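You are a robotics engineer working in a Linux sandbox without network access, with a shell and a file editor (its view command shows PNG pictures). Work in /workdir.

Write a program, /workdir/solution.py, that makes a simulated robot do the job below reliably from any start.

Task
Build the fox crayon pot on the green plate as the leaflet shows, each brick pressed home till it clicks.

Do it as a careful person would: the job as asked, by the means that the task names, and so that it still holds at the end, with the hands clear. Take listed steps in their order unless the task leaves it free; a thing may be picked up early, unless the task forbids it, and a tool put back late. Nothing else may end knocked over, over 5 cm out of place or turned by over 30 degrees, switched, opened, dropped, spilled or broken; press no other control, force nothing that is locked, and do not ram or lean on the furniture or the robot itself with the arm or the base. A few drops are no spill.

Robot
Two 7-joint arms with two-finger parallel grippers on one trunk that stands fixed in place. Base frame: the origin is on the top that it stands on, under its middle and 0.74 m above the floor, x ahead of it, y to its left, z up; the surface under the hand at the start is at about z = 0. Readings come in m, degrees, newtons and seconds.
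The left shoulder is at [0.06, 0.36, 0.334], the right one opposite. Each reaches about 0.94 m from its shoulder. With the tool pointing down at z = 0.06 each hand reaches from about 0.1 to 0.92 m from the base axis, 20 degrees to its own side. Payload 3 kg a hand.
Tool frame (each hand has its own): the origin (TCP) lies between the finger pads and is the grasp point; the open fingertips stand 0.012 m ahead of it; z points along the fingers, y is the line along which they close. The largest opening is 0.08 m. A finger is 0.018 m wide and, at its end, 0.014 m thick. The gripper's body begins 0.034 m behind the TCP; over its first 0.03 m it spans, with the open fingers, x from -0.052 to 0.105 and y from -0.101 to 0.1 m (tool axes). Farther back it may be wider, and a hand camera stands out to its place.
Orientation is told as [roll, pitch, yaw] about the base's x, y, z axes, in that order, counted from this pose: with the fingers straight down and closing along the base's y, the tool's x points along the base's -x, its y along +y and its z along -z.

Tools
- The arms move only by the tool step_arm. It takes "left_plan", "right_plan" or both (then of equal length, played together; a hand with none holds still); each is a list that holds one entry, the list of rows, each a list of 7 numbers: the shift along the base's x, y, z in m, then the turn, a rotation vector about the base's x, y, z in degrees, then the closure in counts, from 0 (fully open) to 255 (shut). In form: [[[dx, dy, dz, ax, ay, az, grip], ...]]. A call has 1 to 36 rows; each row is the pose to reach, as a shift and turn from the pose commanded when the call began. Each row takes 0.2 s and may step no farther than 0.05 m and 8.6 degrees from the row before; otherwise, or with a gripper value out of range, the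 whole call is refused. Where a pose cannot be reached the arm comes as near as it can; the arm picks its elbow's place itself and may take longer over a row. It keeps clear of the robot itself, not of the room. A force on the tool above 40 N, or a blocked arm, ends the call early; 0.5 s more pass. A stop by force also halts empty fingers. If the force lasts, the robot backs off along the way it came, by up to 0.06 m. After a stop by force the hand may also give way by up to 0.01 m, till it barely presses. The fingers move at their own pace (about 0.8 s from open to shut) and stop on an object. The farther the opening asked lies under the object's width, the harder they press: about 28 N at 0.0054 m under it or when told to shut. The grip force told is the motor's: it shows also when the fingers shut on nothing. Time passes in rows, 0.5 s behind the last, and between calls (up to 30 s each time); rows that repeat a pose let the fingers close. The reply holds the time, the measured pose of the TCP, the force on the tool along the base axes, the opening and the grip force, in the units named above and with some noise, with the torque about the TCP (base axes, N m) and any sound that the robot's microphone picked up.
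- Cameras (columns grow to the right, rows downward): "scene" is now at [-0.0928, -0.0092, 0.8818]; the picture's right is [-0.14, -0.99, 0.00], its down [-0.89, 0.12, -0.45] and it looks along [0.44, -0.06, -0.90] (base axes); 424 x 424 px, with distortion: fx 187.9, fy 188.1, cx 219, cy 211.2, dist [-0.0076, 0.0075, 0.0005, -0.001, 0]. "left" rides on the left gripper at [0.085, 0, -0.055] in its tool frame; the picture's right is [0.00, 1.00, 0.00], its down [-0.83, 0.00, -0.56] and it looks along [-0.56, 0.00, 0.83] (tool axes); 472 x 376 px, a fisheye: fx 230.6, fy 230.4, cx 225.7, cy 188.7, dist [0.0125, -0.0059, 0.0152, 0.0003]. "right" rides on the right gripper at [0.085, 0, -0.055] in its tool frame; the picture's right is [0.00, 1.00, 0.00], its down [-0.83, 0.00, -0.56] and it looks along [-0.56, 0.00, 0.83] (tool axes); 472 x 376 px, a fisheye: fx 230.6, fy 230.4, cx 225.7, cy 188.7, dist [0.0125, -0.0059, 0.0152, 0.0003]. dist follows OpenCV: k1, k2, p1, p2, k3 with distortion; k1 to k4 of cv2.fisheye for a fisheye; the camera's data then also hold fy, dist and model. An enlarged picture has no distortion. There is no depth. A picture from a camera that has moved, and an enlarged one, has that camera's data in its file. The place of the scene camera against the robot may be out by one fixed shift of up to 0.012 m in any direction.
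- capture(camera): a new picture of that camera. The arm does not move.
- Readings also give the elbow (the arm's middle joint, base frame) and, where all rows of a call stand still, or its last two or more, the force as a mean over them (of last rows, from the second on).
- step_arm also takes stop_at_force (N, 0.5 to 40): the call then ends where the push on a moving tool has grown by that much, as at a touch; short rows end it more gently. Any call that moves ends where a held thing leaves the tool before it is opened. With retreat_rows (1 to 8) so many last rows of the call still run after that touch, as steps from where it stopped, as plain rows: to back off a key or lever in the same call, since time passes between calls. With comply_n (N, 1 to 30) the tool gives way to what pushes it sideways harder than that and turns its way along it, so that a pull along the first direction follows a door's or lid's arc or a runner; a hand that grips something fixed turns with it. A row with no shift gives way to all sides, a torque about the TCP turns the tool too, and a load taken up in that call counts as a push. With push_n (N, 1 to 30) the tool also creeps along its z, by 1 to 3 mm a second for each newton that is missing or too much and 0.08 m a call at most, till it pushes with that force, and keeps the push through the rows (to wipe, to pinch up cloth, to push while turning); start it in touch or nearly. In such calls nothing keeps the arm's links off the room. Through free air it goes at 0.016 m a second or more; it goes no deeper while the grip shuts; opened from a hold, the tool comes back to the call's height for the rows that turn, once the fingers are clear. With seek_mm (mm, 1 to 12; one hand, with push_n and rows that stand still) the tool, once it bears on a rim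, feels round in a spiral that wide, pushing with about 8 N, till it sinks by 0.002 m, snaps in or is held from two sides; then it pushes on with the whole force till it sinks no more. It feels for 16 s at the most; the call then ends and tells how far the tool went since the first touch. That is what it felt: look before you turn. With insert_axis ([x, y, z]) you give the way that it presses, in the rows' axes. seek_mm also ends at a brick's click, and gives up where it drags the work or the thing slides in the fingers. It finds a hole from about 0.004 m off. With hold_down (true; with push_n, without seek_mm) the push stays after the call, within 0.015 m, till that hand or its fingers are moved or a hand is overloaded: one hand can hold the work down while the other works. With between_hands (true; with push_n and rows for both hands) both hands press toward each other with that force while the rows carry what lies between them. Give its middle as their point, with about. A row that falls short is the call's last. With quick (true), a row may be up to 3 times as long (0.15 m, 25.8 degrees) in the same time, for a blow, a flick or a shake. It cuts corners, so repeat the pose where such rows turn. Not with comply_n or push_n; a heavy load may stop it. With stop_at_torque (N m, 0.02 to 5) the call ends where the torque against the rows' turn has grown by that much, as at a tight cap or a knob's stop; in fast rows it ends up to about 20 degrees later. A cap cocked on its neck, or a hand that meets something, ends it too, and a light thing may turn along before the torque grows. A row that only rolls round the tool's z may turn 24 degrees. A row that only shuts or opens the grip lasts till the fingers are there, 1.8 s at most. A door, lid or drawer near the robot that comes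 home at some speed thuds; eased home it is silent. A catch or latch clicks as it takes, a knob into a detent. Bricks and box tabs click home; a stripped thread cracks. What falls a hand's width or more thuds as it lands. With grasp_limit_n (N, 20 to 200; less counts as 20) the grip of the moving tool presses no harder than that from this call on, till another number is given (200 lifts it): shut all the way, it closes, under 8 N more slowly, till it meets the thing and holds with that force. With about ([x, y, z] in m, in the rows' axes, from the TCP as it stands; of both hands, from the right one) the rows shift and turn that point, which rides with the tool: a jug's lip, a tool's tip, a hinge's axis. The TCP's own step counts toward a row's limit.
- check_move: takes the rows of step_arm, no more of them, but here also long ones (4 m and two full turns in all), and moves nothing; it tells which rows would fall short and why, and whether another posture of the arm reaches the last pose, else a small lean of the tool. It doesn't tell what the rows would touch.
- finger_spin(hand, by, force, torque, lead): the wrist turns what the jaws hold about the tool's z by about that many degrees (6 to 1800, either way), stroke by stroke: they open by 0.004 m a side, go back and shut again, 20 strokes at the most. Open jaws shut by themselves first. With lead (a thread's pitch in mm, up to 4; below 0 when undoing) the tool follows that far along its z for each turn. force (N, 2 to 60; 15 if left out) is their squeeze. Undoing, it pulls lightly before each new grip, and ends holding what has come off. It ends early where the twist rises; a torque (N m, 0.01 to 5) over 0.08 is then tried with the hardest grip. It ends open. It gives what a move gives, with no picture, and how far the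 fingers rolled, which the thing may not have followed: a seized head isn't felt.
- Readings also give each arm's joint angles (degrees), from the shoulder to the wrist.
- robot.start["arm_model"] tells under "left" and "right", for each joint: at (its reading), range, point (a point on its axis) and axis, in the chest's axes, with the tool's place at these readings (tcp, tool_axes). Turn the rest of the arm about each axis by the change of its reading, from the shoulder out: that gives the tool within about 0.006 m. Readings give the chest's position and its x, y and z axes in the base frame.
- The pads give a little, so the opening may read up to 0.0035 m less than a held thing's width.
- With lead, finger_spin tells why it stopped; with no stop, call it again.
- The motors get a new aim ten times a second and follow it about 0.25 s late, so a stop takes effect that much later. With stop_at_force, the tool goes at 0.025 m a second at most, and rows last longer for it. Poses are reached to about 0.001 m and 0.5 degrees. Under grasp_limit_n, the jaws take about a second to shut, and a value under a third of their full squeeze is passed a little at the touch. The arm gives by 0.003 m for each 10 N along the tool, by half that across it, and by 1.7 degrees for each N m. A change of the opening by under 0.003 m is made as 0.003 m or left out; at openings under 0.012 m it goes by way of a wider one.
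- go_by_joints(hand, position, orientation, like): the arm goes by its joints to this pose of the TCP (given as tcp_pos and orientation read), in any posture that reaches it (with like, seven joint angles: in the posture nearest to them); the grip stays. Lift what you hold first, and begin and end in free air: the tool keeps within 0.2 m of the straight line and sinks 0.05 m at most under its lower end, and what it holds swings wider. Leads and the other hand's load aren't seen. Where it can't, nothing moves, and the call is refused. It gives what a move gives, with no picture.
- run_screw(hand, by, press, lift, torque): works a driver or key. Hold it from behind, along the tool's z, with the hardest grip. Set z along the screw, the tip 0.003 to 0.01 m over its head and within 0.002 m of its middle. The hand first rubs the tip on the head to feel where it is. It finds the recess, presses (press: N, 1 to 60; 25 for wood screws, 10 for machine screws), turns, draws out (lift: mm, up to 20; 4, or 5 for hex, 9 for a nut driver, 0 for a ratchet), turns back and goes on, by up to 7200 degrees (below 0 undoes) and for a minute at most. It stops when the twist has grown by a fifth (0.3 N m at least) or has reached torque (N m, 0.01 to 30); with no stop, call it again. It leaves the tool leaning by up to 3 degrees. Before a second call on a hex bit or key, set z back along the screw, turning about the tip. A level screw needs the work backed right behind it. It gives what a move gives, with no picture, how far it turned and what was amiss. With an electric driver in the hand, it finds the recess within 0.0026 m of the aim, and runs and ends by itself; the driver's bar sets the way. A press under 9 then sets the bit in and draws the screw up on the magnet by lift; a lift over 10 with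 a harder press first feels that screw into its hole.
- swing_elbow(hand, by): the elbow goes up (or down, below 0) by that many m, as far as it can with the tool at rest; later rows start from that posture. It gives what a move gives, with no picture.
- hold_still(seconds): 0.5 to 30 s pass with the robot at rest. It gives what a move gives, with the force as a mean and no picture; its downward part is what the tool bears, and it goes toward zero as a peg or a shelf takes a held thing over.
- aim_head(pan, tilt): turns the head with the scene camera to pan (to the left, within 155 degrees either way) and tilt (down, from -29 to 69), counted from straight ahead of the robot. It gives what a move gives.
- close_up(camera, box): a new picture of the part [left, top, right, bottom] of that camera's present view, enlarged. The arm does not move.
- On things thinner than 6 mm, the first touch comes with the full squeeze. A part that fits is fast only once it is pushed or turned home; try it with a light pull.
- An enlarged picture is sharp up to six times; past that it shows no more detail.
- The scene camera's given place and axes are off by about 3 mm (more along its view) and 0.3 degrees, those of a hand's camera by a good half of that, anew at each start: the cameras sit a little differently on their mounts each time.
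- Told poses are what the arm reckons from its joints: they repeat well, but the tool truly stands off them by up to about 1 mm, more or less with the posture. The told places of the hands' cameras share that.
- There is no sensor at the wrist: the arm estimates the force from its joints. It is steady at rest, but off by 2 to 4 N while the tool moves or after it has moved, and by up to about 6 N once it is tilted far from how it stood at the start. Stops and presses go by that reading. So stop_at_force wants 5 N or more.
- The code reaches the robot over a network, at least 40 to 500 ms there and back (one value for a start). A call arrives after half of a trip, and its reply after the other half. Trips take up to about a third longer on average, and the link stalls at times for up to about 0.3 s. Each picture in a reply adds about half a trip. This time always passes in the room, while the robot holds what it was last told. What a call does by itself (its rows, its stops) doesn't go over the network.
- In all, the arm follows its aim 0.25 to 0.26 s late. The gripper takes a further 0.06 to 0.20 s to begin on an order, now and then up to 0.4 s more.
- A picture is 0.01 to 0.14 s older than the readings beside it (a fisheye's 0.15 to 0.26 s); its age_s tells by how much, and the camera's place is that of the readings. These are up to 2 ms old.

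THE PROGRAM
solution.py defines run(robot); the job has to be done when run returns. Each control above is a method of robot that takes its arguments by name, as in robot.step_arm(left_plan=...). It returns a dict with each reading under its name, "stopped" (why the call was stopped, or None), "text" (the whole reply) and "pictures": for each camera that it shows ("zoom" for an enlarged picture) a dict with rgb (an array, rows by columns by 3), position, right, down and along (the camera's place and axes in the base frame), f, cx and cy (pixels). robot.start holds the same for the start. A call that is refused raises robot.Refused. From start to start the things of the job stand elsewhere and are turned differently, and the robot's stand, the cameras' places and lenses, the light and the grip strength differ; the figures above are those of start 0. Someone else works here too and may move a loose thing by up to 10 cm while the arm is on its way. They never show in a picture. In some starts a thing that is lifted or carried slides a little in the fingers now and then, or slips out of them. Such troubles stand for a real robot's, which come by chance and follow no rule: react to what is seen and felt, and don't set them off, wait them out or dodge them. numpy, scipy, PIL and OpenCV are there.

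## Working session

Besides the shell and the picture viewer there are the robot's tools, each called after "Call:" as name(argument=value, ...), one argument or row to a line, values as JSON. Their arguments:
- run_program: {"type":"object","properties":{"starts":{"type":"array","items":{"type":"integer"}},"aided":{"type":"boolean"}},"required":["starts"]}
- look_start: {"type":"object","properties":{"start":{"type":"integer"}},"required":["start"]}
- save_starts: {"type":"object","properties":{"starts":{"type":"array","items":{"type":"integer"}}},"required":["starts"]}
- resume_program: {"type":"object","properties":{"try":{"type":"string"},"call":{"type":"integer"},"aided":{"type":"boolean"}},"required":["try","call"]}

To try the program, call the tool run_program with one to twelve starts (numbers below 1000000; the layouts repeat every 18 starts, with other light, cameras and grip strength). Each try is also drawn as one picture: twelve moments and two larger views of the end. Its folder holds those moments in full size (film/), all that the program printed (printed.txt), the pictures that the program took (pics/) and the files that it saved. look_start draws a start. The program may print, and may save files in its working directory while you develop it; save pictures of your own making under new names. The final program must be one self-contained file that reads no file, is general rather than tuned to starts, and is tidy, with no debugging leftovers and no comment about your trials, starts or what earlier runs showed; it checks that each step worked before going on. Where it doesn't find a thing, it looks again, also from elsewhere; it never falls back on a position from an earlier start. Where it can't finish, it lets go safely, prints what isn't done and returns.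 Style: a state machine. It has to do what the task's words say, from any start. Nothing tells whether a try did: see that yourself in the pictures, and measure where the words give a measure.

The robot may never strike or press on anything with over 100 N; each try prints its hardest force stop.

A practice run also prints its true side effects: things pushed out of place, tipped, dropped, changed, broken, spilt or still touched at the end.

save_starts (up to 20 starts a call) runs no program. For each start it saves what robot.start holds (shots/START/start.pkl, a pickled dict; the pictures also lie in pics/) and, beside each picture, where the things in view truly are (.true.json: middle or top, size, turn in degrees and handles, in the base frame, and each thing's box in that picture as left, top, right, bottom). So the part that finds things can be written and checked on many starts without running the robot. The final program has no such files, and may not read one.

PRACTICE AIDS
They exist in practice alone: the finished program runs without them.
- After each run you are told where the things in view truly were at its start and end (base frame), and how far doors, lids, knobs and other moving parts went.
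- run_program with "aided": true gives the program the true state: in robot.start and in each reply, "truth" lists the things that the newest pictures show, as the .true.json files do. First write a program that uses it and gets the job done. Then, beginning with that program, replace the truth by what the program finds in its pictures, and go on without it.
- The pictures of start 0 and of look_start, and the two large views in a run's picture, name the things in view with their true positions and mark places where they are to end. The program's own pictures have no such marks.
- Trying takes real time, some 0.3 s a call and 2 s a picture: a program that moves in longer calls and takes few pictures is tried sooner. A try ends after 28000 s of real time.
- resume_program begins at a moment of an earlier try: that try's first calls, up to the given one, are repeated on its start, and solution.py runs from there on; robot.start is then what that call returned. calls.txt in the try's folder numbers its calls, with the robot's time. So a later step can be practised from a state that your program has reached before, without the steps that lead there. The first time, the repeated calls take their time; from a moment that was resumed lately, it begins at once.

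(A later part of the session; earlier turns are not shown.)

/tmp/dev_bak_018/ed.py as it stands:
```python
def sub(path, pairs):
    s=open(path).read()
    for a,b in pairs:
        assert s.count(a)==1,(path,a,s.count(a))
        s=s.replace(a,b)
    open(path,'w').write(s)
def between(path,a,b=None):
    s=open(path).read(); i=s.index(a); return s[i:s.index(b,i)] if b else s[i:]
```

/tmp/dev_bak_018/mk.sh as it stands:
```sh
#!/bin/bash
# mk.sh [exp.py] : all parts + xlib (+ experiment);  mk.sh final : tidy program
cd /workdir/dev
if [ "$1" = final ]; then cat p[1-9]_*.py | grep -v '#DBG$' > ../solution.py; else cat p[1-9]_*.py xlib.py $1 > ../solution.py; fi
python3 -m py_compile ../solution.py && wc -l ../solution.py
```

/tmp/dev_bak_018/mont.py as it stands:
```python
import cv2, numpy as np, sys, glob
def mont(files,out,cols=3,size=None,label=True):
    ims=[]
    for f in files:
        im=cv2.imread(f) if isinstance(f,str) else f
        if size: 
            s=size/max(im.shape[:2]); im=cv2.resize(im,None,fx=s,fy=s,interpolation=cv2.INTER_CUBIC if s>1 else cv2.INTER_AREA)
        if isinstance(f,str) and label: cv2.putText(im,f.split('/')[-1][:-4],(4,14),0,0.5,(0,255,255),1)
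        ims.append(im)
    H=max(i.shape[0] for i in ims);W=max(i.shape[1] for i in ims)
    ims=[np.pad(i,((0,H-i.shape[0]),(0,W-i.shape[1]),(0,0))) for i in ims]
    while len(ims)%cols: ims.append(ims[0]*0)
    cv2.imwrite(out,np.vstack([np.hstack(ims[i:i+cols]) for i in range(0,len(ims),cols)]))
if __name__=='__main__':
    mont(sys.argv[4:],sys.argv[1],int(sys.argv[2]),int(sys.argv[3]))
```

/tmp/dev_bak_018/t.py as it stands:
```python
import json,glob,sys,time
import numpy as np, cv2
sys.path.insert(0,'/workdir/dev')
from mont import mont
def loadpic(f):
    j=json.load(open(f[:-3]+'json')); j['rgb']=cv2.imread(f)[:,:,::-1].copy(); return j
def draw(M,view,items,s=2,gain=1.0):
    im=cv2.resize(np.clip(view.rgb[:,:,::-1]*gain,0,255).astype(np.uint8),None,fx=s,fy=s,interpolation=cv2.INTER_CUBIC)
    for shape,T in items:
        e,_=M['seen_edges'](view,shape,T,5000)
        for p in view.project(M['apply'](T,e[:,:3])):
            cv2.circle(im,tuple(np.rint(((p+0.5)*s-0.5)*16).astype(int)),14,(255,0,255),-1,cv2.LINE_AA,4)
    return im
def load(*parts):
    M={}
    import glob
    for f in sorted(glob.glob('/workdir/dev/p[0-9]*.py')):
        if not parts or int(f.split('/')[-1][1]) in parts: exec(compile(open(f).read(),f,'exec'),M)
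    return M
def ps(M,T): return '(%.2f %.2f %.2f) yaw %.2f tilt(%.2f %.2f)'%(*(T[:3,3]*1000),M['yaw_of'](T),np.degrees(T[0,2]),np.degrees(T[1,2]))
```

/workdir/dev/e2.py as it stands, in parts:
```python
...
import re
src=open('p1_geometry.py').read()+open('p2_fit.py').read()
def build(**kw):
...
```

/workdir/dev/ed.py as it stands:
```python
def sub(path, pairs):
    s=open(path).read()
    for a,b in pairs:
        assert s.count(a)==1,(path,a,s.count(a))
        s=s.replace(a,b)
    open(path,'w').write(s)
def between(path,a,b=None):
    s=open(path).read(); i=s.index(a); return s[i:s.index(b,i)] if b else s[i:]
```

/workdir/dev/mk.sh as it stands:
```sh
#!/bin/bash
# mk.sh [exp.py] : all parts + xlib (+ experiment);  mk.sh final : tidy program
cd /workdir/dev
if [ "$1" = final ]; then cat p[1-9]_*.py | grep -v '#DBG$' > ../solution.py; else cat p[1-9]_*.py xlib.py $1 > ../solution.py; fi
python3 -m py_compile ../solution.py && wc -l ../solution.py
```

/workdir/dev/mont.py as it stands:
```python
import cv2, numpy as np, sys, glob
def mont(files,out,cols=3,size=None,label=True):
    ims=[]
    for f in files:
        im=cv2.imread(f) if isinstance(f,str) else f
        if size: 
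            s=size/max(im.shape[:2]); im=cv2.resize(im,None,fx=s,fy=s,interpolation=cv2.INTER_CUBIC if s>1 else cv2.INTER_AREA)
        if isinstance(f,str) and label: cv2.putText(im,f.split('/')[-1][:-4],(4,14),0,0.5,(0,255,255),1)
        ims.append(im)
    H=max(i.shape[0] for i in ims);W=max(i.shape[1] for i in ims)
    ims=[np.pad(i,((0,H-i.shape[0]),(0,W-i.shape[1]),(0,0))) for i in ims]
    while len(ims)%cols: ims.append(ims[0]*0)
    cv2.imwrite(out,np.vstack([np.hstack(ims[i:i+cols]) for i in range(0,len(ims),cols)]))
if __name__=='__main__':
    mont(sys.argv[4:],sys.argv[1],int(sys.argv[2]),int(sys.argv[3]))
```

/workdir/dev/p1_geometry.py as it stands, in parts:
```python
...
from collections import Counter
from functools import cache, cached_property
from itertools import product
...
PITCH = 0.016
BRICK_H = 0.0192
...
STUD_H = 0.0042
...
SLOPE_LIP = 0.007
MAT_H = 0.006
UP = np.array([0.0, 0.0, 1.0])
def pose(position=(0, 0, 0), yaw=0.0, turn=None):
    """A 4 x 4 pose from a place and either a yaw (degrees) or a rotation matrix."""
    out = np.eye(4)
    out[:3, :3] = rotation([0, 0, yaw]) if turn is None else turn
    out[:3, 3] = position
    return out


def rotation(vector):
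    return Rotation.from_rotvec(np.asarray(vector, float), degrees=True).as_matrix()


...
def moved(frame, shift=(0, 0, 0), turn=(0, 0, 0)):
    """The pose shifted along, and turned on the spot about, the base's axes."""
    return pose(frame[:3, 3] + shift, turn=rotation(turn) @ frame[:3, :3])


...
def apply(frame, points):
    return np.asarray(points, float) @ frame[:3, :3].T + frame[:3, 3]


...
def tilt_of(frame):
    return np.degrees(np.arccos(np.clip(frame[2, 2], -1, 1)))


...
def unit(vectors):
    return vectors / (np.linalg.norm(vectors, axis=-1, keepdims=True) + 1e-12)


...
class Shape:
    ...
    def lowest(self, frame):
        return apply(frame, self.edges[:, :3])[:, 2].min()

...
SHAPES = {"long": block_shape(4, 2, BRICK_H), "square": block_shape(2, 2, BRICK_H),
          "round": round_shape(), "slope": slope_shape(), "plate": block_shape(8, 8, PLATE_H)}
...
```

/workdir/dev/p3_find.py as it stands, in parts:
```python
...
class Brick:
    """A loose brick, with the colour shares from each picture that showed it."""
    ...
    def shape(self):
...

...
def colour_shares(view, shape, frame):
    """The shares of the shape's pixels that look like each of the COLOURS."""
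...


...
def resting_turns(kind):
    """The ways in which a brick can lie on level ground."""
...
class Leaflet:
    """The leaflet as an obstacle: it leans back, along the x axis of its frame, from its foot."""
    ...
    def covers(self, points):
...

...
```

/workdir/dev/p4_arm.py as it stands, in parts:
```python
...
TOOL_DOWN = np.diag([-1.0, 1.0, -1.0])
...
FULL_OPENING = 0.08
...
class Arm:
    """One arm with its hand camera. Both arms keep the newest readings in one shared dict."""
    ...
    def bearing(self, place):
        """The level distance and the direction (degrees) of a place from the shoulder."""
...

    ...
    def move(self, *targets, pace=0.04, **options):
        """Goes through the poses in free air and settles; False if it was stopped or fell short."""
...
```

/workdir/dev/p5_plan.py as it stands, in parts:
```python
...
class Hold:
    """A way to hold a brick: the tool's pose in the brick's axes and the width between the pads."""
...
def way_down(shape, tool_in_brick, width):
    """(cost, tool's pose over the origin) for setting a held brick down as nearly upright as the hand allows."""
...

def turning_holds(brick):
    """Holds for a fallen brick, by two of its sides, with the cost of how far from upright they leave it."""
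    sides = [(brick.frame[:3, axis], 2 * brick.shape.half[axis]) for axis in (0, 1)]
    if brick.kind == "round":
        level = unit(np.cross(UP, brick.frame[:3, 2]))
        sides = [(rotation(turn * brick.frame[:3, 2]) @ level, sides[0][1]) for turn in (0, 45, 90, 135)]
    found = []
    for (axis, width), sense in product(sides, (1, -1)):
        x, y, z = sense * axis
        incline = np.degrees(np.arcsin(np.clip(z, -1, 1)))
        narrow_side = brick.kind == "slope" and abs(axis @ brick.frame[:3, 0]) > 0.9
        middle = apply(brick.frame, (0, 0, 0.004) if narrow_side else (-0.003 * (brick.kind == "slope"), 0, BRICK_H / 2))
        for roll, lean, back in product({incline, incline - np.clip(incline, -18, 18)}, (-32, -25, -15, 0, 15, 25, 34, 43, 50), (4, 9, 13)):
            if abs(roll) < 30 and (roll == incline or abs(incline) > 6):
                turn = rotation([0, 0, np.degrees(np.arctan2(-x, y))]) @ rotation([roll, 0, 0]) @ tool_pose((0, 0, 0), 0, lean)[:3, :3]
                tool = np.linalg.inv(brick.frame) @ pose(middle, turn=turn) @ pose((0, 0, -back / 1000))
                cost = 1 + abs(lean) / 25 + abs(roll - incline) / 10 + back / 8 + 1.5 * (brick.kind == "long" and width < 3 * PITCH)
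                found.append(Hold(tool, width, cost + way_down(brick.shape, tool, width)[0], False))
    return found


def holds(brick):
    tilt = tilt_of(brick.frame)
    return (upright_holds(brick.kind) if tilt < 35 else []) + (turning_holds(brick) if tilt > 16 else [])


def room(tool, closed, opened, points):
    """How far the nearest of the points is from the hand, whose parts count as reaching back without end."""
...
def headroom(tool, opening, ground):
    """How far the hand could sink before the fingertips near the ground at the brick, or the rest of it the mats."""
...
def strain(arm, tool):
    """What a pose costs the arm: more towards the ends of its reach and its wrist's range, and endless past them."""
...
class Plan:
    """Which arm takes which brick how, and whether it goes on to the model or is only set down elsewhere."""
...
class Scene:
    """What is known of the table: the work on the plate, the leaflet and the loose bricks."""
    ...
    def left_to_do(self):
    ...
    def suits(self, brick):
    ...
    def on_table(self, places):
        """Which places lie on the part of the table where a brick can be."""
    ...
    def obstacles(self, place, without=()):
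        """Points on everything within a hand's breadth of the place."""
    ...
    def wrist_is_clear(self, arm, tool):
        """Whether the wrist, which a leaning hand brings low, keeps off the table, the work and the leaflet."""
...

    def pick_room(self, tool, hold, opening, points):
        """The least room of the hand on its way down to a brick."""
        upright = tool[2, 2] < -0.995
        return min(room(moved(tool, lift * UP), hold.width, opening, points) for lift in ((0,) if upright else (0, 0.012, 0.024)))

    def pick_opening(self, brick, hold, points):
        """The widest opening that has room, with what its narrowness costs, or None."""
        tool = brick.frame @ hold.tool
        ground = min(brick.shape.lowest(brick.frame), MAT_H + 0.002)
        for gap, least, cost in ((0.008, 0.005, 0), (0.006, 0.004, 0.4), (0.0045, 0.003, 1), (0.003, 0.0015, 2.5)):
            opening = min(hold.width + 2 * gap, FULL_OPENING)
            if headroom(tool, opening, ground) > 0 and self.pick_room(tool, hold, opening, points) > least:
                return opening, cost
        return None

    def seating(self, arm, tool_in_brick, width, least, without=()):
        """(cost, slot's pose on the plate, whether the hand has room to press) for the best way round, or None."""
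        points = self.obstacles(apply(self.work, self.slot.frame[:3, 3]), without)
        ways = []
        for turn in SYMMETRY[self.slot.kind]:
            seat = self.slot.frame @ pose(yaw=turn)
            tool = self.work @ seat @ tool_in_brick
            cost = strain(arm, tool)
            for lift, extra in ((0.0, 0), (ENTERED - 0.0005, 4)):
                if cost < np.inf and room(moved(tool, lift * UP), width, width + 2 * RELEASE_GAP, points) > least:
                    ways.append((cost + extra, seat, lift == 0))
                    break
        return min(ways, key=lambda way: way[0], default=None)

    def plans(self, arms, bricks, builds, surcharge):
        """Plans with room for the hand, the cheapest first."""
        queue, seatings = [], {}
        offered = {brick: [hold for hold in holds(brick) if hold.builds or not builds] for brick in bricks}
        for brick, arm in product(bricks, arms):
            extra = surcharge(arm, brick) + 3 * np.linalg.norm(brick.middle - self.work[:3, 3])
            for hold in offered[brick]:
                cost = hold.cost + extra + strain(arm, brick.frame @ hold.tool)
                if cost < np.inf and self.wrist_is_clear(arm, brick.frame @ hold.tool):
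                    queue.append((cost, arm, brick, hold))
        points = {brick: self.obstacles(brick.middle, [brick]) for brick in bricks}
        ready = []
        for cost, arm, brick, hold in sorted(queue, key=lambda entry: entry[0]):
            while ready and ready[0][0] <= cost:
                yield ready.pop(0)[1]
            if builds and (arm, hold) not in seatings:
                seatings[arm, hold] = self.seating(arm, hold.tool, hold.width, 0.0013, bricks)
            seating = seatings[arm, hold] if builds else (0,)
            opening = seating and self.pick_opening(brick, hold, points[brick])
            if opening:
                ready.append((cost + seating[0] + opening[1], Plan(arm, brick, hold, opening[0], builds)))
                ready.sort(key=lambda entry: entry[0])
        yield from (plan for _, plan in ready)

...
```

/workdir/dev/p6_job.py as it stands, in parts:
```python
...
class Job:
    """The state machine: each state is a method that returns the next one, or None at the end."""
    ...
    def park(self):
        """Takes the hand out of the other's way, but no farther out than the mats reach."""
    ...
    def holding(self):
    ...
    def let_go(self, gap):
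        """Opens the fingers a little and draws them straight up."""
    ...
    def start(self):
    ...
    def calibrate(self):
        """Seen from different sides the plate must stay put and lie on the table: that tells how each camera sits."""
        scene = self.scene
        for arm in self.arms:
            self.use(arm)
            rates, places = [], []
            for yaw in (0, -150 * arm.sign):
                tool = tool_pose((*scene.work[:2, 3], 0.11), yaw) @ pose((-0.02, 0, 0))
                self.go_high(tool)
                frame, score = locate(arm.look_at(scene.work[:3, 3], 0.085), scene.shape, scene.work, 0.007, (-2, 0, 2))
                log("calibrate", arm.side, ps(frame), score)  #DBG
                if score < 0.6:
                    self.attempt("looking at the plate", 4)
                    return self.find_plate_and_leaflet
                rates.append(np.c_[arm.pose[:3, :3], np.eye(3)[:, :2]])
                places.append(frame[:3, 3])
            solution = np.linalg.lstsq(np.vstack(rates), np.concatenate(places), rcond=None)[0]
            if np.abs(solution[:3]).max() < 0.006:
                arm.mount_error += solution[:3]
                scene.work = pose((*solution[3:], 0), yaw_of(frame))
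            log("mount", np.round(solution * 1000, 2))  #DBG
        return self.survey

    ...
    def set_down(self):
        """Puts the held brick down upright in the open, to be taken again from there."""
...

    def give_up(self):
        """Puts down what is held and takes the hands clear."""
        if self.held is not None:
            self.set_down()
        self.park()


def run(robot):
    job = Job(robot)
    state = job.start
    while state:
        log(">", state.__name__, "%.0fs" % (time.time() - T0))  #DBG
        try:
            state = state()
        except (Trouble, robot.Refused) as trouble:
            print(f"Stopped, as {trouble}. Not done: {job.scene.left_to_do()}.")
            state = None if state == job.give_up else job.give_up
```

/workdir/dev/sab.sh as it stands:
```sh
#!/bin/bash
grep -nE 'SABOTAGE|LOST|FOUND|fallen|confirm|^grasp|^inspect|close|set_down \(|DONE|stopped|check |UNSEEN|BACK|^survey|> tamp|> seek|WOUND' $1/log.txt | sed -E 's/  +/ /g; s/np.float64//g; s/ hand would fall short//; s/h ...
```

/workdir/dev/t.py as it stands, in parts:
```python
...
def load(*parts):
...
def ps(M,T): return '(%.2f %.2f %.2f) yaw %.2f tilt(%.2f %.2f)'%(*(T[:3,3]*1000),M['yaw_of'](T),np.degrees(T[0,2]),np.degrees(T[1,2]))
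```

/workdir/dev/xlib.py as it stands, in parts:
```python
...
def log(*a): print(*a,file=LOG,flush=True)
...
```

Call:
run_program(
  starts=[2,21,5],
)

```text
start 2: the program ran to its end; ended at 3048 s after 1056 calls; force stops 1, the hardest at 41 N; side effects: none; picture: runs/024_start2/film.png
truly, at the start (base frame, m): green base plate middle [0.37, 0.087, 0.005], turned -92.0 degrees; white two-by-four brick middle [0.46, -0.097, 0.018], turned -102.0 degrees; white two-by-two brick middle [0.319, -0.31, 0.018], turned -136.0 degrees; white two-by-two brick middle [0.266, -0.033, 0.015], turned -17.0 degrees; orange two-by-two brick middle [0.389, -0.086, 0.018], turned -24.0 degrees; orange two-by-four brick middle [0.455, -0.189, 0.018], turned -69.0 degrees; orange two-by-four brick middle [0.318, 0.274, 0.018], turned -91.0 degrees; orange two-by-four brick middle [0.378, -0.175, 0.018], turned -88.0 degrees; orange two-by-four brick middle [0.235, 0.336, 0.018], turned 45.0 degrees; orange two-by-four brick middle [0.246, 0.258, 0.018], turned -164.0 degrees; orange two-by-four brick middle [0.316, -0.17, 0.018], turned -67.0 degrees; black round brick middle [0.439, 0.26, 0.018], turned 33.0 degrees; orange two-by-two brick middle [0.432, 0.325, 0.018], turned 36.0 degrees; orange two-by-four brick middle [0.304, 0.378, 0.018], turned 87.0 degrees; orange two-by-four brick middle [0.38, 0.302, 0.018], turned 93.0 degrees; orange two-by-two brick middle [0.227, -0.235, 0.018], turned 81.0 degrees
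truly, at the end (base frame, m): green base plate middle [0.377, 0.088, 0.005], turned -92.0 degrees; white two-by-four brick middle [0.345, 0.09, 0.018], turned -2.0 degrees; white two-by-two brick middle [0.362, 0.121, 0.018], turned -92.0 degrees; white two-by-two brick middle [0.36, 0.057, 0.018], turned -92.0 degrees; orange two-by-two brick middle [0.394, 0.12, 0.018], turned 88.0 degrees; orange two-by-four brick middle [0.459, -0.005, 0.012], turned -176.0 degrees; orange two-by-four brick middle [0.3, 0.199, 0.018], turned -52.0 degrees; orange two-by-four brick middle [0.376, 0.056, 0.037], turned -2.0 degrees; orange two-by-four brick middle [0.424, 0.07, 0.037], turned 88.0 degrees; orange two-by-four brick middle [0.41, 0.119, 0.037], turned -2.0 degrees; orange two-by-four brick middle [0.426, 0.102, 0.018], turned -92.0 degrees; black round brick middle [-0.056, 0.174, 0.016], turned 178.0 degrees; orange two-by-two brick middle [0.432, 0.325, 0.018], turned 36.0 degrees; orange two-by-four brick middle [0.362, 0.105, 0.037], turned 88.0 degrees; orange two-by-four brick middle [0.408, 0.055, 0.018], turned 178.0 degrees; orange two-by-two brick middle [0.227, -0.235, 0.018], turned 81.0 degrees
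Stopped, as finding the brick did not work in 3 tries. Not done: step 7: black round brick at studs (4, 1), and the 9 bricks after it.

start 21: the program ran to its end; ended at 1978 s after 1289 calls; force stops 2, the hardest at 40 N; side effects: none; picture: runs/024_start21/film.png
truly, at the start (base frame, m): green base plate middle [0.34, 0.167, 0.005], turned -87.0 degrees; white two-by-four brick middle [0.424, 0.014, 0.018], turned -116.0 degrees; white two-by-two brick middle [0.322, -0.001, 0.018], turned 128.0 degrees; white two-by-two brick middle [0.16, -0.021, 0.012], turned -151.0 degrees; orange two-by-two brick middle [0.318, -0.095, 0.018], turned 159.0 degrees; orange two-by-four brick middle [0.446, -0.18, 0.018], turned -31.0 degrees; orange two-by-four brick middle [0.309, 0.445, 0.018], turned 88.0 degrees; orange two-by-four brick middle [0.353, -0.161, 0.018], turned 147.0 degrees; orange two-by-four brick middle [0.205, 0.559, 0.016], turned -55.0 degrees; orange two-by-four brick middle [0.229, 0.372, 0.018], turned 5.0 degrees; orange two-by-four brick middle [0.471, -0.111, 0.018], turned 174.0 degrees; black round brick middle [0.382, 0.564, 0.018], turned 141.0 degrees; orange two-by-two brick middle [0.434, 0.325, 0.018], turned 81.0 degrees; orange two-by-four brick middle [0.329, 0.541, 0.018], turned 87.0 degrees; orange two-by-four brick middle [0.368, 0.363, 0.018], turned -104.0 degrees; orange two-by-two brick middle [0.219, -0.229, 0.018], turned -85.0 degrees
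truly, at the end (base frame, m): green base plate middle [0.345, 0.172, 0.005], turned -88.0 degrees; white two-by-four brick middle [0.313, 0.171, 0.018], turned 2.0 degrees; white two-by-two brick middle [0.33, 0.14, 0.018], turned 92.0 degrees; white two-by-two brick middle [0.327, 0.203, 0.018], turned -88.0 degrees; orange two-by-two brick middle [0.359, 0.205, 0.018], turned -88.0 degrees; orange two-by-four brick middle [0.392, 0.19, 0.057], turned 92.0 degrees; orange two-by-four brick middle [0.328, 0.188, 0.037], turned 92.0 degrees; orange two-by-four brick middle [0.378, 0.141, 0.018], turned -178.0 degrees; orange two-by-four brick middle [0.375, 0.205, 0.037], turned 2.0 degrees; orange two-by-four brick middle [0.393, 0.158, 0.037], turned 92.0 degrees; orange two-by-four brick middle [0.378, 0.141, 0.057], turned -178.0 degrees; black round brick middle [0.297, 0.17, 0.037], turned 92.0 degrees; orange two-by-two brick middle [0.329, 0.172, 0.057], turned 2.0 degrees; orange two-by-four brick middle [0.346, 0.14, 0.037], turned -178.0 degrees; orange two-by-four brick middle [0.392, 0.19, 0.018], turned 92.0 degrees; orange two-by-two brick middle [0.359, 0.205, 0.057], turned -88.0 degrees
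Stopped, as finding the brick did not work in 3 tries. Not done: step 10: blue round brick at studs (6, 3), and the 3 bricks after it.

start 5: the program ran to its end; ended at 2130 s after 1213 calls; force stops 0; side effects: none; picture: runs/024_start5/film.png
truly, at the start (base frame, m): green base plate middle [0.358, -0.061, 0.005], turned -153.0 degrees; white two-by-four brick middle [0.334, -0.38, 0.018], turned -52.0 degrees; white two-by-two brick middle [0.41, -0.423, 0.018], turned -108.0 degrees; white two-by-two brick middle [0.106, -0.216, 0.012], turned 92.0 degrees; orange two-by-two brick middle [0.355, -0.222, 0.018], turned -89.0 degrees; orange two-by-four brick middle [0.214, -0.408, 0.018], turned 6.0 degrees; orange two-by-four brick middle [0.472, 0.275, 0.018], turned -82.0 degrees; orange two-by-four brick middle [0.354, -0.3, 0.018], turned -89.0 degrees; orange two-by-four brick middle [0.293, 0.224, 0.018], turned 64.0 degrees; orange two-by-four brick middle [0.21, 0.162, 0.017], turned 115.0 degrees; orange two-by-four brick middle [0.432, -0.313, 0.018], turned -112.0 degrees; black round brick middle [0.416, 0.312, 0.018], turned -160.0 degrees; orange two-by-two brick middle [0.438, 0.193, 0.018], turned 105.0 degrees; orange two-by-four brick middle [0.316, 0.33, 0.018], turned -88.0 degrees; orange two-by-four brick middle [0.306, 0.131, 0.018], turned 86.0 degrees; orange two-by-two brick middle [0.25, -0.346, 0.018], turned 66.0 degrees
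truly, at the end (base frame, m): green base plate middle [0.368, -0.065, 0.005], turned -154.0 degrees; white two-by-four brick middle [0.34, -0.08, 0.018], turned -154.0 degrees; white two-by-two brick middle [0.368, -0.101, 0.018], turned 26.0 degrees; white two-by-two brick middle [0.34, -0.044, 0.018], turned 116.0 degrees; orange two-by-two brick middle [0.184, -0.034, 0.016], turned 105.0 degrees; orange two-by-four brick middle [0.418, -0.058, 0.037], turned -64.0 degrees; orange two-by-four brick middle [0.411, -0.08, 0.018], turned -154.0 degrees; orange two-by-four brick middle [0.347, -0.058, 0.037], turned -64.0 degrees; orange two-by-four brick middle [0.382, -0.094, 0.037], turned 26.0 degrees; orange two-by-four brick middle [0.404, -0.03, 0.057], turned 116.0 degrees; orange two-by-four brick middle [0.404, -0.03, 0.018], turned -64.0 degrees; black round brick middle [0.325, -0.087, 0.037], turned -154.0 degrees; orange two-by-two brick middle [0.368, -0.03, 0.018], turned -64.0 degrees; orange two-by-four brick middle [0.383, -0.023, 0.037], turned -154.0 degrees; orange two-by-four brick middle [0.411, -0.08, 0.057], turned -154.0 degrees; orange two-by-two brick middle [0.378, -0.06, 0.059], turned 27.0 degrees
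Stopped, as finding the brick did not work in 3 tries. Not done: step 8: orange square brick at studs (2, 5), and the 6 bricks after it.
```

```bash
cd /workdir/runs; for r in 024_start21 024_start5; do echo == $r; n=$(grep -n SABOTAGE $r/log.txt | tail -1 | cut -d: -f1); W=150 ../dev/sab.sh $r 1,2000 | awk -F: -v n=$n '$1>=n' | grep -vE 'check ' | head -22; done; grep -h -E 'stopped|WOUND|UNSEEN|BACK|pop' 024_*/log.txt | cut -c1-160
```

```text
== 024_start21
800:SABOTAGE 15 1.0 True (327.1 203.9 78.5) y91.8 t(-0.0 -0.2)
802:LOST (327.1 203.9 78.4) y91.8 t(-0.0 -0.2)
803:> seek 2132s
804: fallen (223.0 266.5 11.8) y116.6 t(63.9 26.0) 0.7 [0. 1. 0.0 0. 0.01]
805: fallen (333.5 367.5 21.4) y-115.0 t(-66.1 23.4) 0.0 [0. 0. 0. 0. 1.]
806: fallen (223.0 266.5 11.7) y-63.3 t(63.9 26.0) 0.7 [0. 1. 0.0 0. 0.01]
807: fallen (320.1 383.9 20.3) y-24.7 t(-34.1 -47.4) 0.0 [0. 0.0 0. 0. 0.99]
808: confirm (222.9 265.4 11.7) y-63.4 t(64.0 25.9) 0.7 0.79
809: confirm (222.9 265.4 11.8) y116.5 t(64.0 25.9) 0.7 0.79
810:FOUND blue round (222.9 265.4 11.7) y-63.4 t(64.0 25.9) tilt 89
814:inspect [('blue', 'round', '(210.8 475.4 3.9) y76.7 t(-13.4 -4.6)', (0.8))]
817:grasp left MOVES blue round (8.9 -8.9 23.1) y-45.0 t(28.8 -28.8) w 31.7 open 47.7 
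818: close (210.9 475.0 3.1) y76.5 t(-13.9 -3.4) 0.8 [ 0.1 -0.4 -0.8]
820:set_down (326.1 540.5 7.0) y45.0 t(0.0 0.0)
823:inspect [('blue', 'round', '(328.1 542.5 3.9) y45.0 t(-4.1 -2.1)', (0.8))]
826:grasp left builds blue round (-3.1 3.1 30.5) y-45.0 t(0.0 0.0) w 31.7 open 47.7 
827: close (326.9 541.3 5.5) y44.9 t(-0.4 0.1) 0.9 [-1.2 -1.2 1.6]
837:> tamp 2286s
841:DONE step 10: blue round brick at studs (2, 3) clicked 1862.3
849:survey [('blueround', 1), ('brownslope', 2), ('whiteround', 1)]
861:survey [('blueround', 1), ('brownslope', 2), ('whiteround', 1)]
874:survey [('blueround', 1), ('brownslope', 2), ('whiteround', 1)]
== 024_start5
751:SABOTAGE 13 0.9 True (373.5 -58.8 78.2) y-63.7 t(0.1 0.0)
753:LOST (373.5 -58.9 78.3) y-63.7 t(0.1 0.0)
754:> seek 2611s
756: fallen (371.2 -58.8 48.5) y-153.5 t(36.3 -5.3) 0.8 [0.8 0. 0.0 0.4 0. ]
757: confirm (371.0 -59.4 48.6) y-154.1 t(36.1 -4.8) 0.8 0.80
758:FOUND orange square (371.0 -59.4 48.6) y-154.1 t(36.1 -4.8) tilt 37
765:survey [('blueround', 2), ('brownslope', 2), ('orangesquare', 2), ('whiteround', 1)]
781:survey [('blueround', 2), ('brownslope', 2), ('orangesquare', 2), ('whiteround', 1)]
797:survey [('blueround', 2), ('brownslope', 2), ('orangesquare', 2), ('whiteround', 1)]
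       823.4 left [0.4102, 0.1181, 0.0452] miss 0.0 F [1.3, 0.0, 1.2] w 0.0307 click stopped in row 5 (left hand): the force on the tool passed its limit at 41 
   BACK OFF
       1050.5 left [0.2971, 0.1703, 0.0451] miss 0.0 F [0.0, 1.9, 2.3] w 0.0301 click stopped in row 7 (left hand): the force on the tool passed its limit at 40
       1257.5 left [0.3778, 0.1411, 0.0645] miss 0.0 F [1.9, 0.1, 2.8] w 0.0304 click stopped in row 6 (left hand): the force on the tool passed its limit at 40
   WOUND UP [72.9, 3.5, 16.8, 151.0, 46.3, 0.9, -49.6]
       1529.5 left [0.4159, 0.2967, 0.1187] miss 0.0 F [0.5, 1.0, 0.4] w 0.0 thud stopped in row 9 (left hand): the held thing left the tool; the commanded pose
```

```bash
cd /workdir/runs; a=$(ls 024_start5/*confirm.jpg | tail -1); b=$(ls 024_start21/*confirm.jpg | tail -1); c=$(ls 024_start5/*lost.jpg | tail -1); echo $a $b; python3 ../dev/mont.py /tmp/m.png 3 500 $a $c $b; grep -n -B12 -A8 'held thing left' 024_start*/log.txt | cut -c1-170 | cut -d/ -f2-
```

```text
024_start5/373_confirm.jpg 024_start21/386_confirm.jpg
log.txt-689-       1509.0 left [0.3923, 0.1907, 0.0651] miss 1.7 F [0.3, 0.3, 5.9] w 0.0304 click  
log.txt-690-> verify 1888s
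log.txt-691-   measure 0.95 0.87 rel (0.34 0.09 -0.22) y-0.07 t(-0.18 0.05) held (0.27 1.21 -48.87) y-0.04 t(-0.67 0.01) work (345.02 173.51 0.21) y-87.67 t(-
log.txt-692-DONE step 8: orange long brick at studs (3, 7) clicked 1512.2
log.txt-693-> choose 1889s
log.txt-694-> inspect 1889s
log.txt-695-inspect [('orange', 'square', '(434.63 325.08 4.24) y80.88 t(-0.14 0.14)', np.float64(0.91))]
log.txt-696-> choose 1894s
log.txt-697-> grasp 1895s
log.txt-698-grasp left builds orange square hold (0.00 0.00 20.20) y180.00 t(0.00 0.00) w 31.7 open 47.7 stretch 0.306 wind -49
log.txt-699-   close (434.23 324.73 5.70) y80.84 t(-0.08 0.53) 0.97 [-0.4 -0.3  1.5]
log.txt-700-> carry 1903s
log.txt:701:       1529.5 left [0.4159, 0.2967, 0.1187] miss 0.0 F [0.5, 1.0, 0.4] w 0.0 thud stopped in row 9 (left hand): the held thing left the tool; the 
log.txt-702-SABOTAGE 13 0.7 False (414.42 301.21 99.07) y107.70 t(4.20 -12.91)
log.txt-703-> slipped 1908s
log.txt-704-LOST (414.47 300.89 99.06) y107.60 t(4.05 -12.86)
log.txt-705-> seek 1910s
log.txt-706-      fallen (418.18 361.33 26.88) y101.25 t(-0.18 -0.37) 0.88 [0.61 0.   0.18 0.54 0.  ]
log.txt-707-      confirm (418.22 360.73 27.83) y101.14 t(0.10 0.19) 0.88 0.84
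log.txt-708-      confirm (418.14 360.80 9.28) y-78.86 t(-0.25 -0.04) 0.51 0.47
log.txt-709-FOUND orange square (418.22 360.73 27.83) y101.14 t(0.10 0.19) tilt 180
```

View /tmp/m.png

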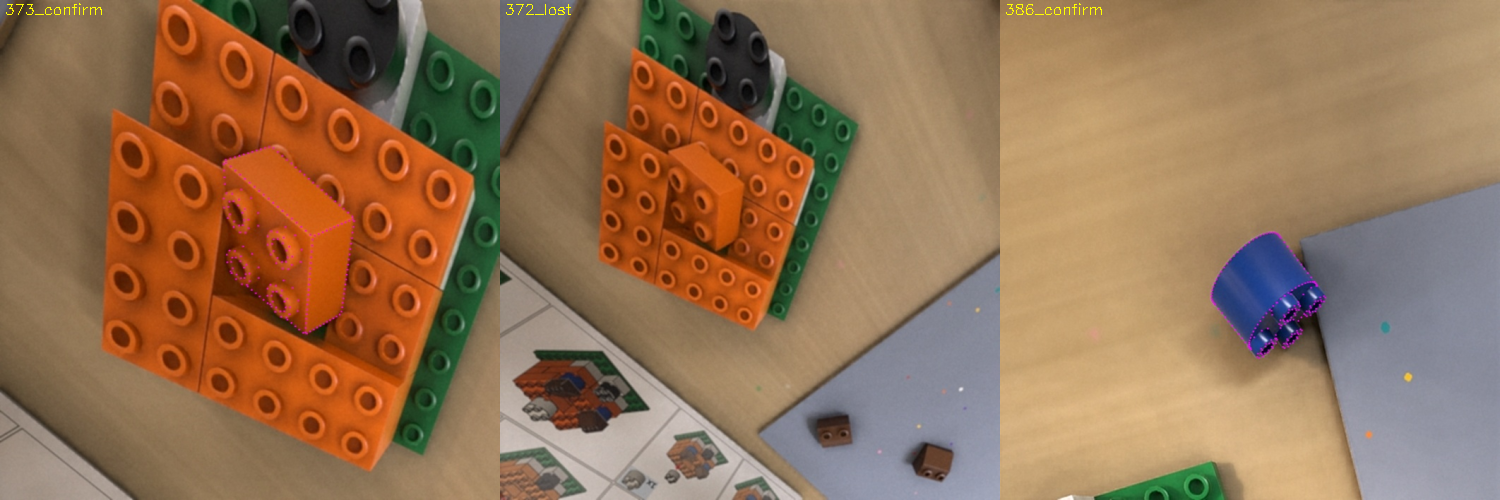

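```bash
cd /workdir/runs; sed -n '841,856p' 024_start21/log.txt | cut -c1-250; ls 024_start21/*.pkl | tail -3; ls 024_start5/*.pkl | tail -2
```

```text
DONE step 10: blue round brick at studs (2, 3) clicked 1862.3
> choose 2299s
> survey 2300s
   joints left [14.8, -40.1, 16.7, 165.4, 13.5, 54.3, -23.4] -> [-31.5, -33.7, 0.6, 141.0, 0.3, 72.9, -31.1] 2.2s
   joints right [15.6, -0.4, 31.2, 122.3, 15.3, 72.6, 40.4] -> [15.6, -0.4, 31.2, 122.3, 15.3, 72.6, 40.3] 2.2s
   joints right [4.1, -27.3, 11.3, 148.1, 9.8, 78.5, 9.7] -> [-0.9, -44.1, 0.0, 148.1, 0.1, 76.0, -0.8] 2.2s
   joints left [-17.8, -31.8, 24.6, 149.4, 13.1, 80.7, -3.1] -> [9.9, -28.9, -1.2, 149.8, 2.4, 78.8, 8.3] 1.7s
   joints left [-7.3, -19.2, -23.2, 140.1, -17.3, 76.5, -21.1] -> [-40.6, -17.8, 8.3, 140.5, -8.6, 74.3, -29.4] 1.9s
survey [('blueround', 1), ('brownslope', 2), ('whiteround', 1)]
    white round (259.15 -120.35 4.19) y3.04 t(0.34 -0.73) 0.87 [[0.0, 0.0, 0.0, 0.0, 0.99], [0.0, 0.0, 0.0, 0.0, 0.98], [0.0, 0.0, 0.0, 0.0, 0.99], [0.0, 0.0, 0.0, 0.0, 0.99], [0.0, 0.0, 0.0, 0.0, 0.99]]
    brown slope (412.70 475.69 3.87) y139.27 t(-0.76 -0.60) 0.91 [[0.0, 0.0, 0.23, 0.98, 0.0], [0.0, 0.0, 0.22, 0.97, 0.0], [0.0, 0.0, 0.27, 0.98, 0.12], [0.0, 0.0, 0.17, 0.95, 0.0], [0.0, 0.0, 0.16, 0.96, 0.0], [0.0, 0.0, 0.23, 0.91, 0.0], [0.0, 0.0
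    brown slope (469.33 385.39 3.40) y144.88 t(-0.18 -0.32) 0.86 [[0.0, 0.0, 0.39, 0.89, 0.0], [0.0, 0.0, 0.4, 0.88, 0.0], [0.0, 0.0, 0.33, 0.92, 0.0], [0.0, 0.0, 0.4, 0.86, 0.0], [0.0, 0.0, 0.38, 0.89, 0.0], [0.0, 0.0, 0.38, 0.89, 0.0]]
    blue round (224.54 266.25 15.83) y-63.22 t(63.94 26.04) 0.77 [[0.0, 0.99, 0.04, 0.0, 0.02], [0.0, 0.99, 0.05, 0.0, 0.02], [0.0, 1.0, 0.0, 0.0, 0.0], [0.0, 1.0, 0.0, 0.0, 0.0], [0.0, 1.0, 0.0, 0.0, 0.0], [0.0, 1.0, 0.0, 0.0, 0.0], [0.0, 1.0, 0.0, 
> choose 2344s
> survey 2345s
   joints left [-40.5, -17.8, 8.2, 140.5, -8.6, 74.3, -29.3] -> [-31.5, -33.9, 0.6, 141.3, 0.4, 72.5, -31.3] 1.4s
024_start21/382_fallen.pkl
024_start21/385_confirm.pkl
024_start21/387_confirm.pkl
024_start5/371_fallen.pkl
024_start5/374_confirm.pkl
```

```bash
cd /workdir/dev; export OMP_NUM_THREADS=1; cat > b9.py <<'E'
from t import *
import pickle,re
from collections import Counter
M=load(1,2,3,4,5); M['log']=lambda *a:None; M['ps']=lambda T: ps(M,T); M['st']=lambda *a:None
globals().update({k:v for k,v in M.items() if k not in('ps','log')})
class R: pass
robot=R(); robot.start=pickle.load(open(sorted(glob.glob('/workdir/shots/*/start.pkl'))[0],'rb'))
arms=[Arm(robot,s,dict(robot.start)) for s in ('left','right')]
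def scene_of(f):
    d=pickle.load(open(f,'rb')); s=Scene(); s.work=d['work']; s.count=d['count']; s.bricks=[Brick(*b) for b in d['bricks']]; s.leaflet=Leaflet(*d['leaflet']); s.middle_y=d['middle']; return s,d
def frame_of(x,y,z,yaw,tx,ty,sign=1):
    zx,zy=np.sin(np.radians([tx,ty])); Z=np.array([zx,zy,sign*np.sqrt(max(0,1-zx*zx-zy*zy))])
    h=np.array([np.cos(np.radians(yaw)),np.sin(np.radians(yaw)),0]); n=np.cross(UP,h); X=unit(np.cross(n,Z)); X*=np.sign(X@h)
    return pose(np.array([x,y,z])/1000,turn=np.c_[X,np.cross(Z,X),Z])
def why(s,b):
    c=Counter(); pts=s.obstacles(b.middle,[b])
    for a in arms:
        for h in holds(b):
            T=b.frame@h.tool
            r='strain' if strain(a,T)==np.inf else 'wrist' if not s.wrist_is_clear(a,T) else 'head' if headroom(T,h.width+.006,min(b.shape.lowest(b.frame),.008))<0 else 'room' if not s.pick_opening(b,h,pts) else 'ok'
            c[a.side,r]+=1
    return dict(c)
if __name__=='__main__':
  for f,kind,fr in (('024_start21/387_confirm.pkl','round',(222.9,265.4,14,-63.4,64.0,25.9)),('024_start5/374_confirm.pkl','square',(371.0,-59.4,48.6,-154.1,36.1,-4.8))):
    s,d=scene_of('/workdir/runs/'+f); b=Brick(kind,frame_of(*fr),0.8,[np.eye(5)[0]]); s.bricks.append(b)
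    t=time.time(); print(why(s,b),time.time()-t)
E
python3 b9.py
```

```text
{('left', 'strain'): 95, ('left', 'room'): 10, ('left', 'head'): 57, ('right', 'strain'): 113, ('right', 'room'): 11, ('right', 'ok'): 4, ('right', 'head'): 34} 0.9204792976379395
{('left', 'strain'): 27, ('left', 'room'): 129, ('left', 'wrist'): 6, ('right', 'room'): 129, ('right', 'strain'): 27, ('right', 'wrist'): 6} 2.5575497150421143
```

```bash
cd /workdir/dev; export OMP_NUM_THREADS=1; python3 - <<'E'
from ed import *
sub('p5_plan.py',[(between('p5_plan.py','def turning_holds','def holds('),
'''def pinches(brick):
    """(axis, width, point between the pads, cost), in the brick's axes, for each way to pinch it by two faces."""
    x, y = brick.shape.half
    found = [(UP, BRICK_H + STUD_H, np.array([-PITCH / 2 * (brick.kind == "slope"), 0, (BRICK_H + STUD_H) / 2]), 2)]
    if brick.kind == "round":
        level = unit(np.cross(brick.frame[2, :3], UP))
        return found + [(rotation(turn * UP) @ level, 2 * x, height * UP, 100 * abs(height - BRICK_H / 2))
                        for turn, height in product((0, 45, 90, 135), (0.004, BRICK_H / 2, BRICK_H - 0.004))]
    for side, along, height in product((0, 1), (0, -1, 1), (0.004, BRICK_H / 2, BRICK_H - 0.004)):
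        axis, width = np.eye(3)[side], 2 * (x, y)[side]
        point = along * np.array([x - 0.006, y - 0.006, 0]) * (1 - axis) + height * UP
        rise = brick.frame[2, :3] @ (point - BRICK_H / 2 * UP)
        on_roof = brick.kind == "slope" and height > SLOPE_LIP and (side == 0 or point[0] > 0)
        if rise > -0.003 and not on_roof:
            found.append((axis, width, point, 100 * np.linalg.norm(point - BRICK_H / 2 * UP) + 1.5 * (brick.kind == "long" and side)))
    return found


def turning_holds(brick):
    """Holds for a fallen brick: the fingers close about level and lean about that line."""
    found = []
    for (axis, width, point, cost), sense in product(pinches(brick), (1, -1)):
        x, y, z = sense * brick.frame[:3, :3] @ axis
        incline = np.degrees(np.arcsin(np.clip(z, -1, 1)))
        rolls = {incline, incline - np.clip(incline, -18, 18) * (abs(incline) > 6)}
        for roll, lean, back in product(rolls, (-32, -25, -15, 0, 15, 25, 34, 43, 50), (4, 9, 13)):
            if abs(roll) < 30:
                turn = rotation([0, 0, np.degrees(np.arctan2(-x, y))]) @ rotation([roll, 0, 0]) @ rotation([0, lean, 0]) @ TOOL_DOWN
                tool = pose(point, turn=brick.frame[:3, :3].T @ turn) @ pose((0, 0, -back / 1000))
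                found.append(Hold(tool, width, cost + 1 + abs(lean) / 25 + abs(roll - incline) / 10 + back / 8, False))
    return found


'''),
(between('p5_plan.py','    def pick_room','    def seating'),
'''    def pick_opening(self, brick, hold, points):
        """The widest opening that has room on the way down to the brick, with what its narrowness costs, or None."""
        tool = brick.frame @ hold.tool
        ground = min(brick.shape.lowest(brick.frame), MAT_H + 0.002)
        lifts = (0,) if tool[2, 2] < -0.995 else (0, 0.012, 0.024)
        widest = None
        for gap, least, cost in ((0.003, 0.0015, 2.5), (0.0045, 0.003, 1), (0.006, 0.004, 0.4), (0.008, 0.005, 0)):
            opening = min(hold.width + 2 * gap, FULL_OPENING)
            if headroom(tool, opening, ground) < 0 or any(room(moved(tool, lift * UP), hold.width, opening, points) < least for lift in lifts):
                break
            widest = opening, cost
        return widest

'''),
(between('p5_plan.py','            if builds and (arm, hold) not in','        yield from (plan'),
'''            if builds and (arm, hold) not in seatings:
                seatings[arm, hold] = self.seating(arm, hold.tool, hold.width, 0.0013, bricks)
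            opening = (not builds or seatings[arm, hold]) and self.pick_opening(brick, hold, points[brick])
            if opening:
                cost += opening[1] + (seatings[arm, hold] if builds else way_down(brick.shape, hold.tool, hold.width))[0]
                ready.append((cost, Plan(arm, brick, hold, opening[0], builds)))
                ready.sort(key=lambda entry: entry[0])
''')])
sub('b9.py',[("M=load(1,2,3,4,5)","M=load(1,2,3,4,5)")])
E
python3 b9.py; cat > b10.py <<'E'
from b9 import *
rng=np.random.default_rng(int(sys.argv[1])); fs=sorted(glob.glob('/workdir/runs/024_*/*odd.pkl'))
bad=[]; T=[]
for it in range(int(sys.argv[2])):
    s,d=scene_of(fs[rng.integers(len(fs))]); kind=rng.choice(['long','square','round','slope'],p=[.4,.25,.25,.1]); sh=SHAPES[kind]
    turns=resting_turns(kind)
    while True:
        Rm=turns[rng.integers(45,len(turns))]
        p=np.r_[s.work[:2,3]+rng.normal(0,[0.08,0.16]),0]
        F=pose(p,turn=Rm); F=moved(F,(0.003-sh.lowest(F))*UP); b=Brick(kind,F,.8,[np.eye(5)[0]])
        E=apply(F,sh.edges[:,:3])
        if s.on_table(E).all() and min(a.bearing(p)[0] for a in arms)>0.14 and not s.leaflet.covers(E).any() and np.linalg.norm(s.obstacles(b.middle)[:,None,:2]-E[::8,:2],axis=2).min(initial=1)>0.002: break
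    s.bricks.append(b); t=time.time()
    pl=next(s.plans(arms,[b],False,lambda a,b:0),None); T.append(time.time()-t)
    if pl is None:
        near=min([np.linalg.norm(o.middle-b.middle) for o in s.bricks if o is not b],default=1)
        print('NONE',kind,np.round(b.middle*1000),'tilt %.0f'%tilt_of(F),'count',s.count,'work',np.round(apply(np.linalg.inv(s.work),b.middle)[:2]*1000),'near %.0f'%(near*1000),'reach %.0f'%(1000*min(a.bearing(p)[0] for a in arms)),'leaf %.0f'%(1000*apply(np.linalg.inv(s.leaflet.frame),b.middle)[0]))
    else: bad.append(tilt_of(way_down(sh,pl.hold.tool,pl.hold.width)[1]@np.linalg.inv(pl.hold.tool))-tilt_of(F))
print(len(bad),np.round(np.percentile(T,[50,90,100]),1),np.histogram(bad,[-200,-85,-60,-40,-10,200])[0])
E
python3 b10.py 0 60 & python3 b10.py 1 60; wait
```

```text
{('left', 'strain'): 328, ('left', 'ok'): 10, ('left', 'head'): 168, ('left', 'room'): 31, ('left', 'wrist'): 3, ('right', 'strain'): 389, ('right', 'head'): 106, ('right', 'room'): 37, ('right', 'ok'): 8} 0.6201131343841553
{('left', 'strain'): 189, ('left', 'room'): 807, ('left', 'wrist'): 29, ('left', 'ok'): 1, ('right', 'room'): 807, ('right', 'strain'): 189, ('right', 'wrist'): 29, ('right', 'ok'): 1} 1.810469627380371
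NONE slope [469.  42.  11.] tilt 140 count 10 work [42. 94.] near 49 reach 524 leaf -57
NONE slope [471. 196.  11.] tilt 140 count 7 work [-111.   91.] near 71 reach 440 leaf -66
58 [1.9 4.4 6.7] [ 0 41  9  5  3]
NONE slope [481. 207.  11.] tilt 140 count 15 work [-31. 137.] near 178 reach 454 leaf -49
59 [1.9 4.3 8.4] [ 1 49  6  1  2]
```

```bash
cd /workdir/dev; python3 - <<'E'
from ed import *
sub('p1_geometry.py',[("from functools import","from contextlib import suppress\nfrom functools import")])
sub('p6_job.py',[
(between('p6_job.py','    def give_up'),
'''    def give_up(self):
        """Puts what is held down in the open, or failing that where the hand is, and takes the hands clear."""
        arm = self.arm
        if self.held is not None:
            with suppress(Trouble):
                self.set_down()
        if self.held is not None and self.holding():
            gap = self.plan.brick.shape.lowest(arm.aim @ self.held)
            arm.move(moved(arm.aim, -gap * UP), pace=0.01, stop_at_force=8)
            self.let_go(0.006)
        self.park()


def run(robot):
    job = Job(robot)
    state, errors = job.start, 0
    while state:
        log(">", state.__name__, "%.0fs" % (time.time() - T0))  #DBG
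        try:
            state, errors = state(), 0
        except Exception as error:
            import traceback; log("ERROR", traceback.format_exc())  #DBG
            errors += 1
            if isinstance(error, Trouble) or errors > 2:
                print(f"Stopped: {error}. Not done: {job.scene.left_to_do()}.")
                state, errors = None if state == job.give_up else job.give_up, 0
'''),
('''            if score < 0.6:
                return self.choose
            brick.frame = frame
''','''            if score < 0.6:
                return self.choose
            brick.frame = frame
            brick.shares.append(colour_shares(view, brick.shape, frame))
            if plan.builds and not self.scene.suits(brick):
                return self.choose
'''),
])
E
cat > exp_plate.py <<'E'

_carry = Job.carry
_done = set()
def carry(self):
    scene = self.scene
    if scene.count not in _done and scene.count in (0, 1, 4, 8, 12, 16, 19):
        _done.add(scene.count)
        rng = np.random.default_rng(int(abs(scene.middle_y) * 1e5) + scene.count)
        a = rng.uniform(1.2, 5.1); r = rng.choice([0.016, 0.03, 0.06, 0.1])
        scene.work = moved(scene.work, (r * np.cos(a), r * np.sin(a), 0), (0, 0, rng.uniform(-25, 25) * (r > 0.02)))
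        log("SABOTAGE plate", scene.count, r, ps(scene.work))
    return _carry(self)
Job.carry = carry
E
./mk.sh exp_plate.py
```

```text
1972 ../solution.py
```

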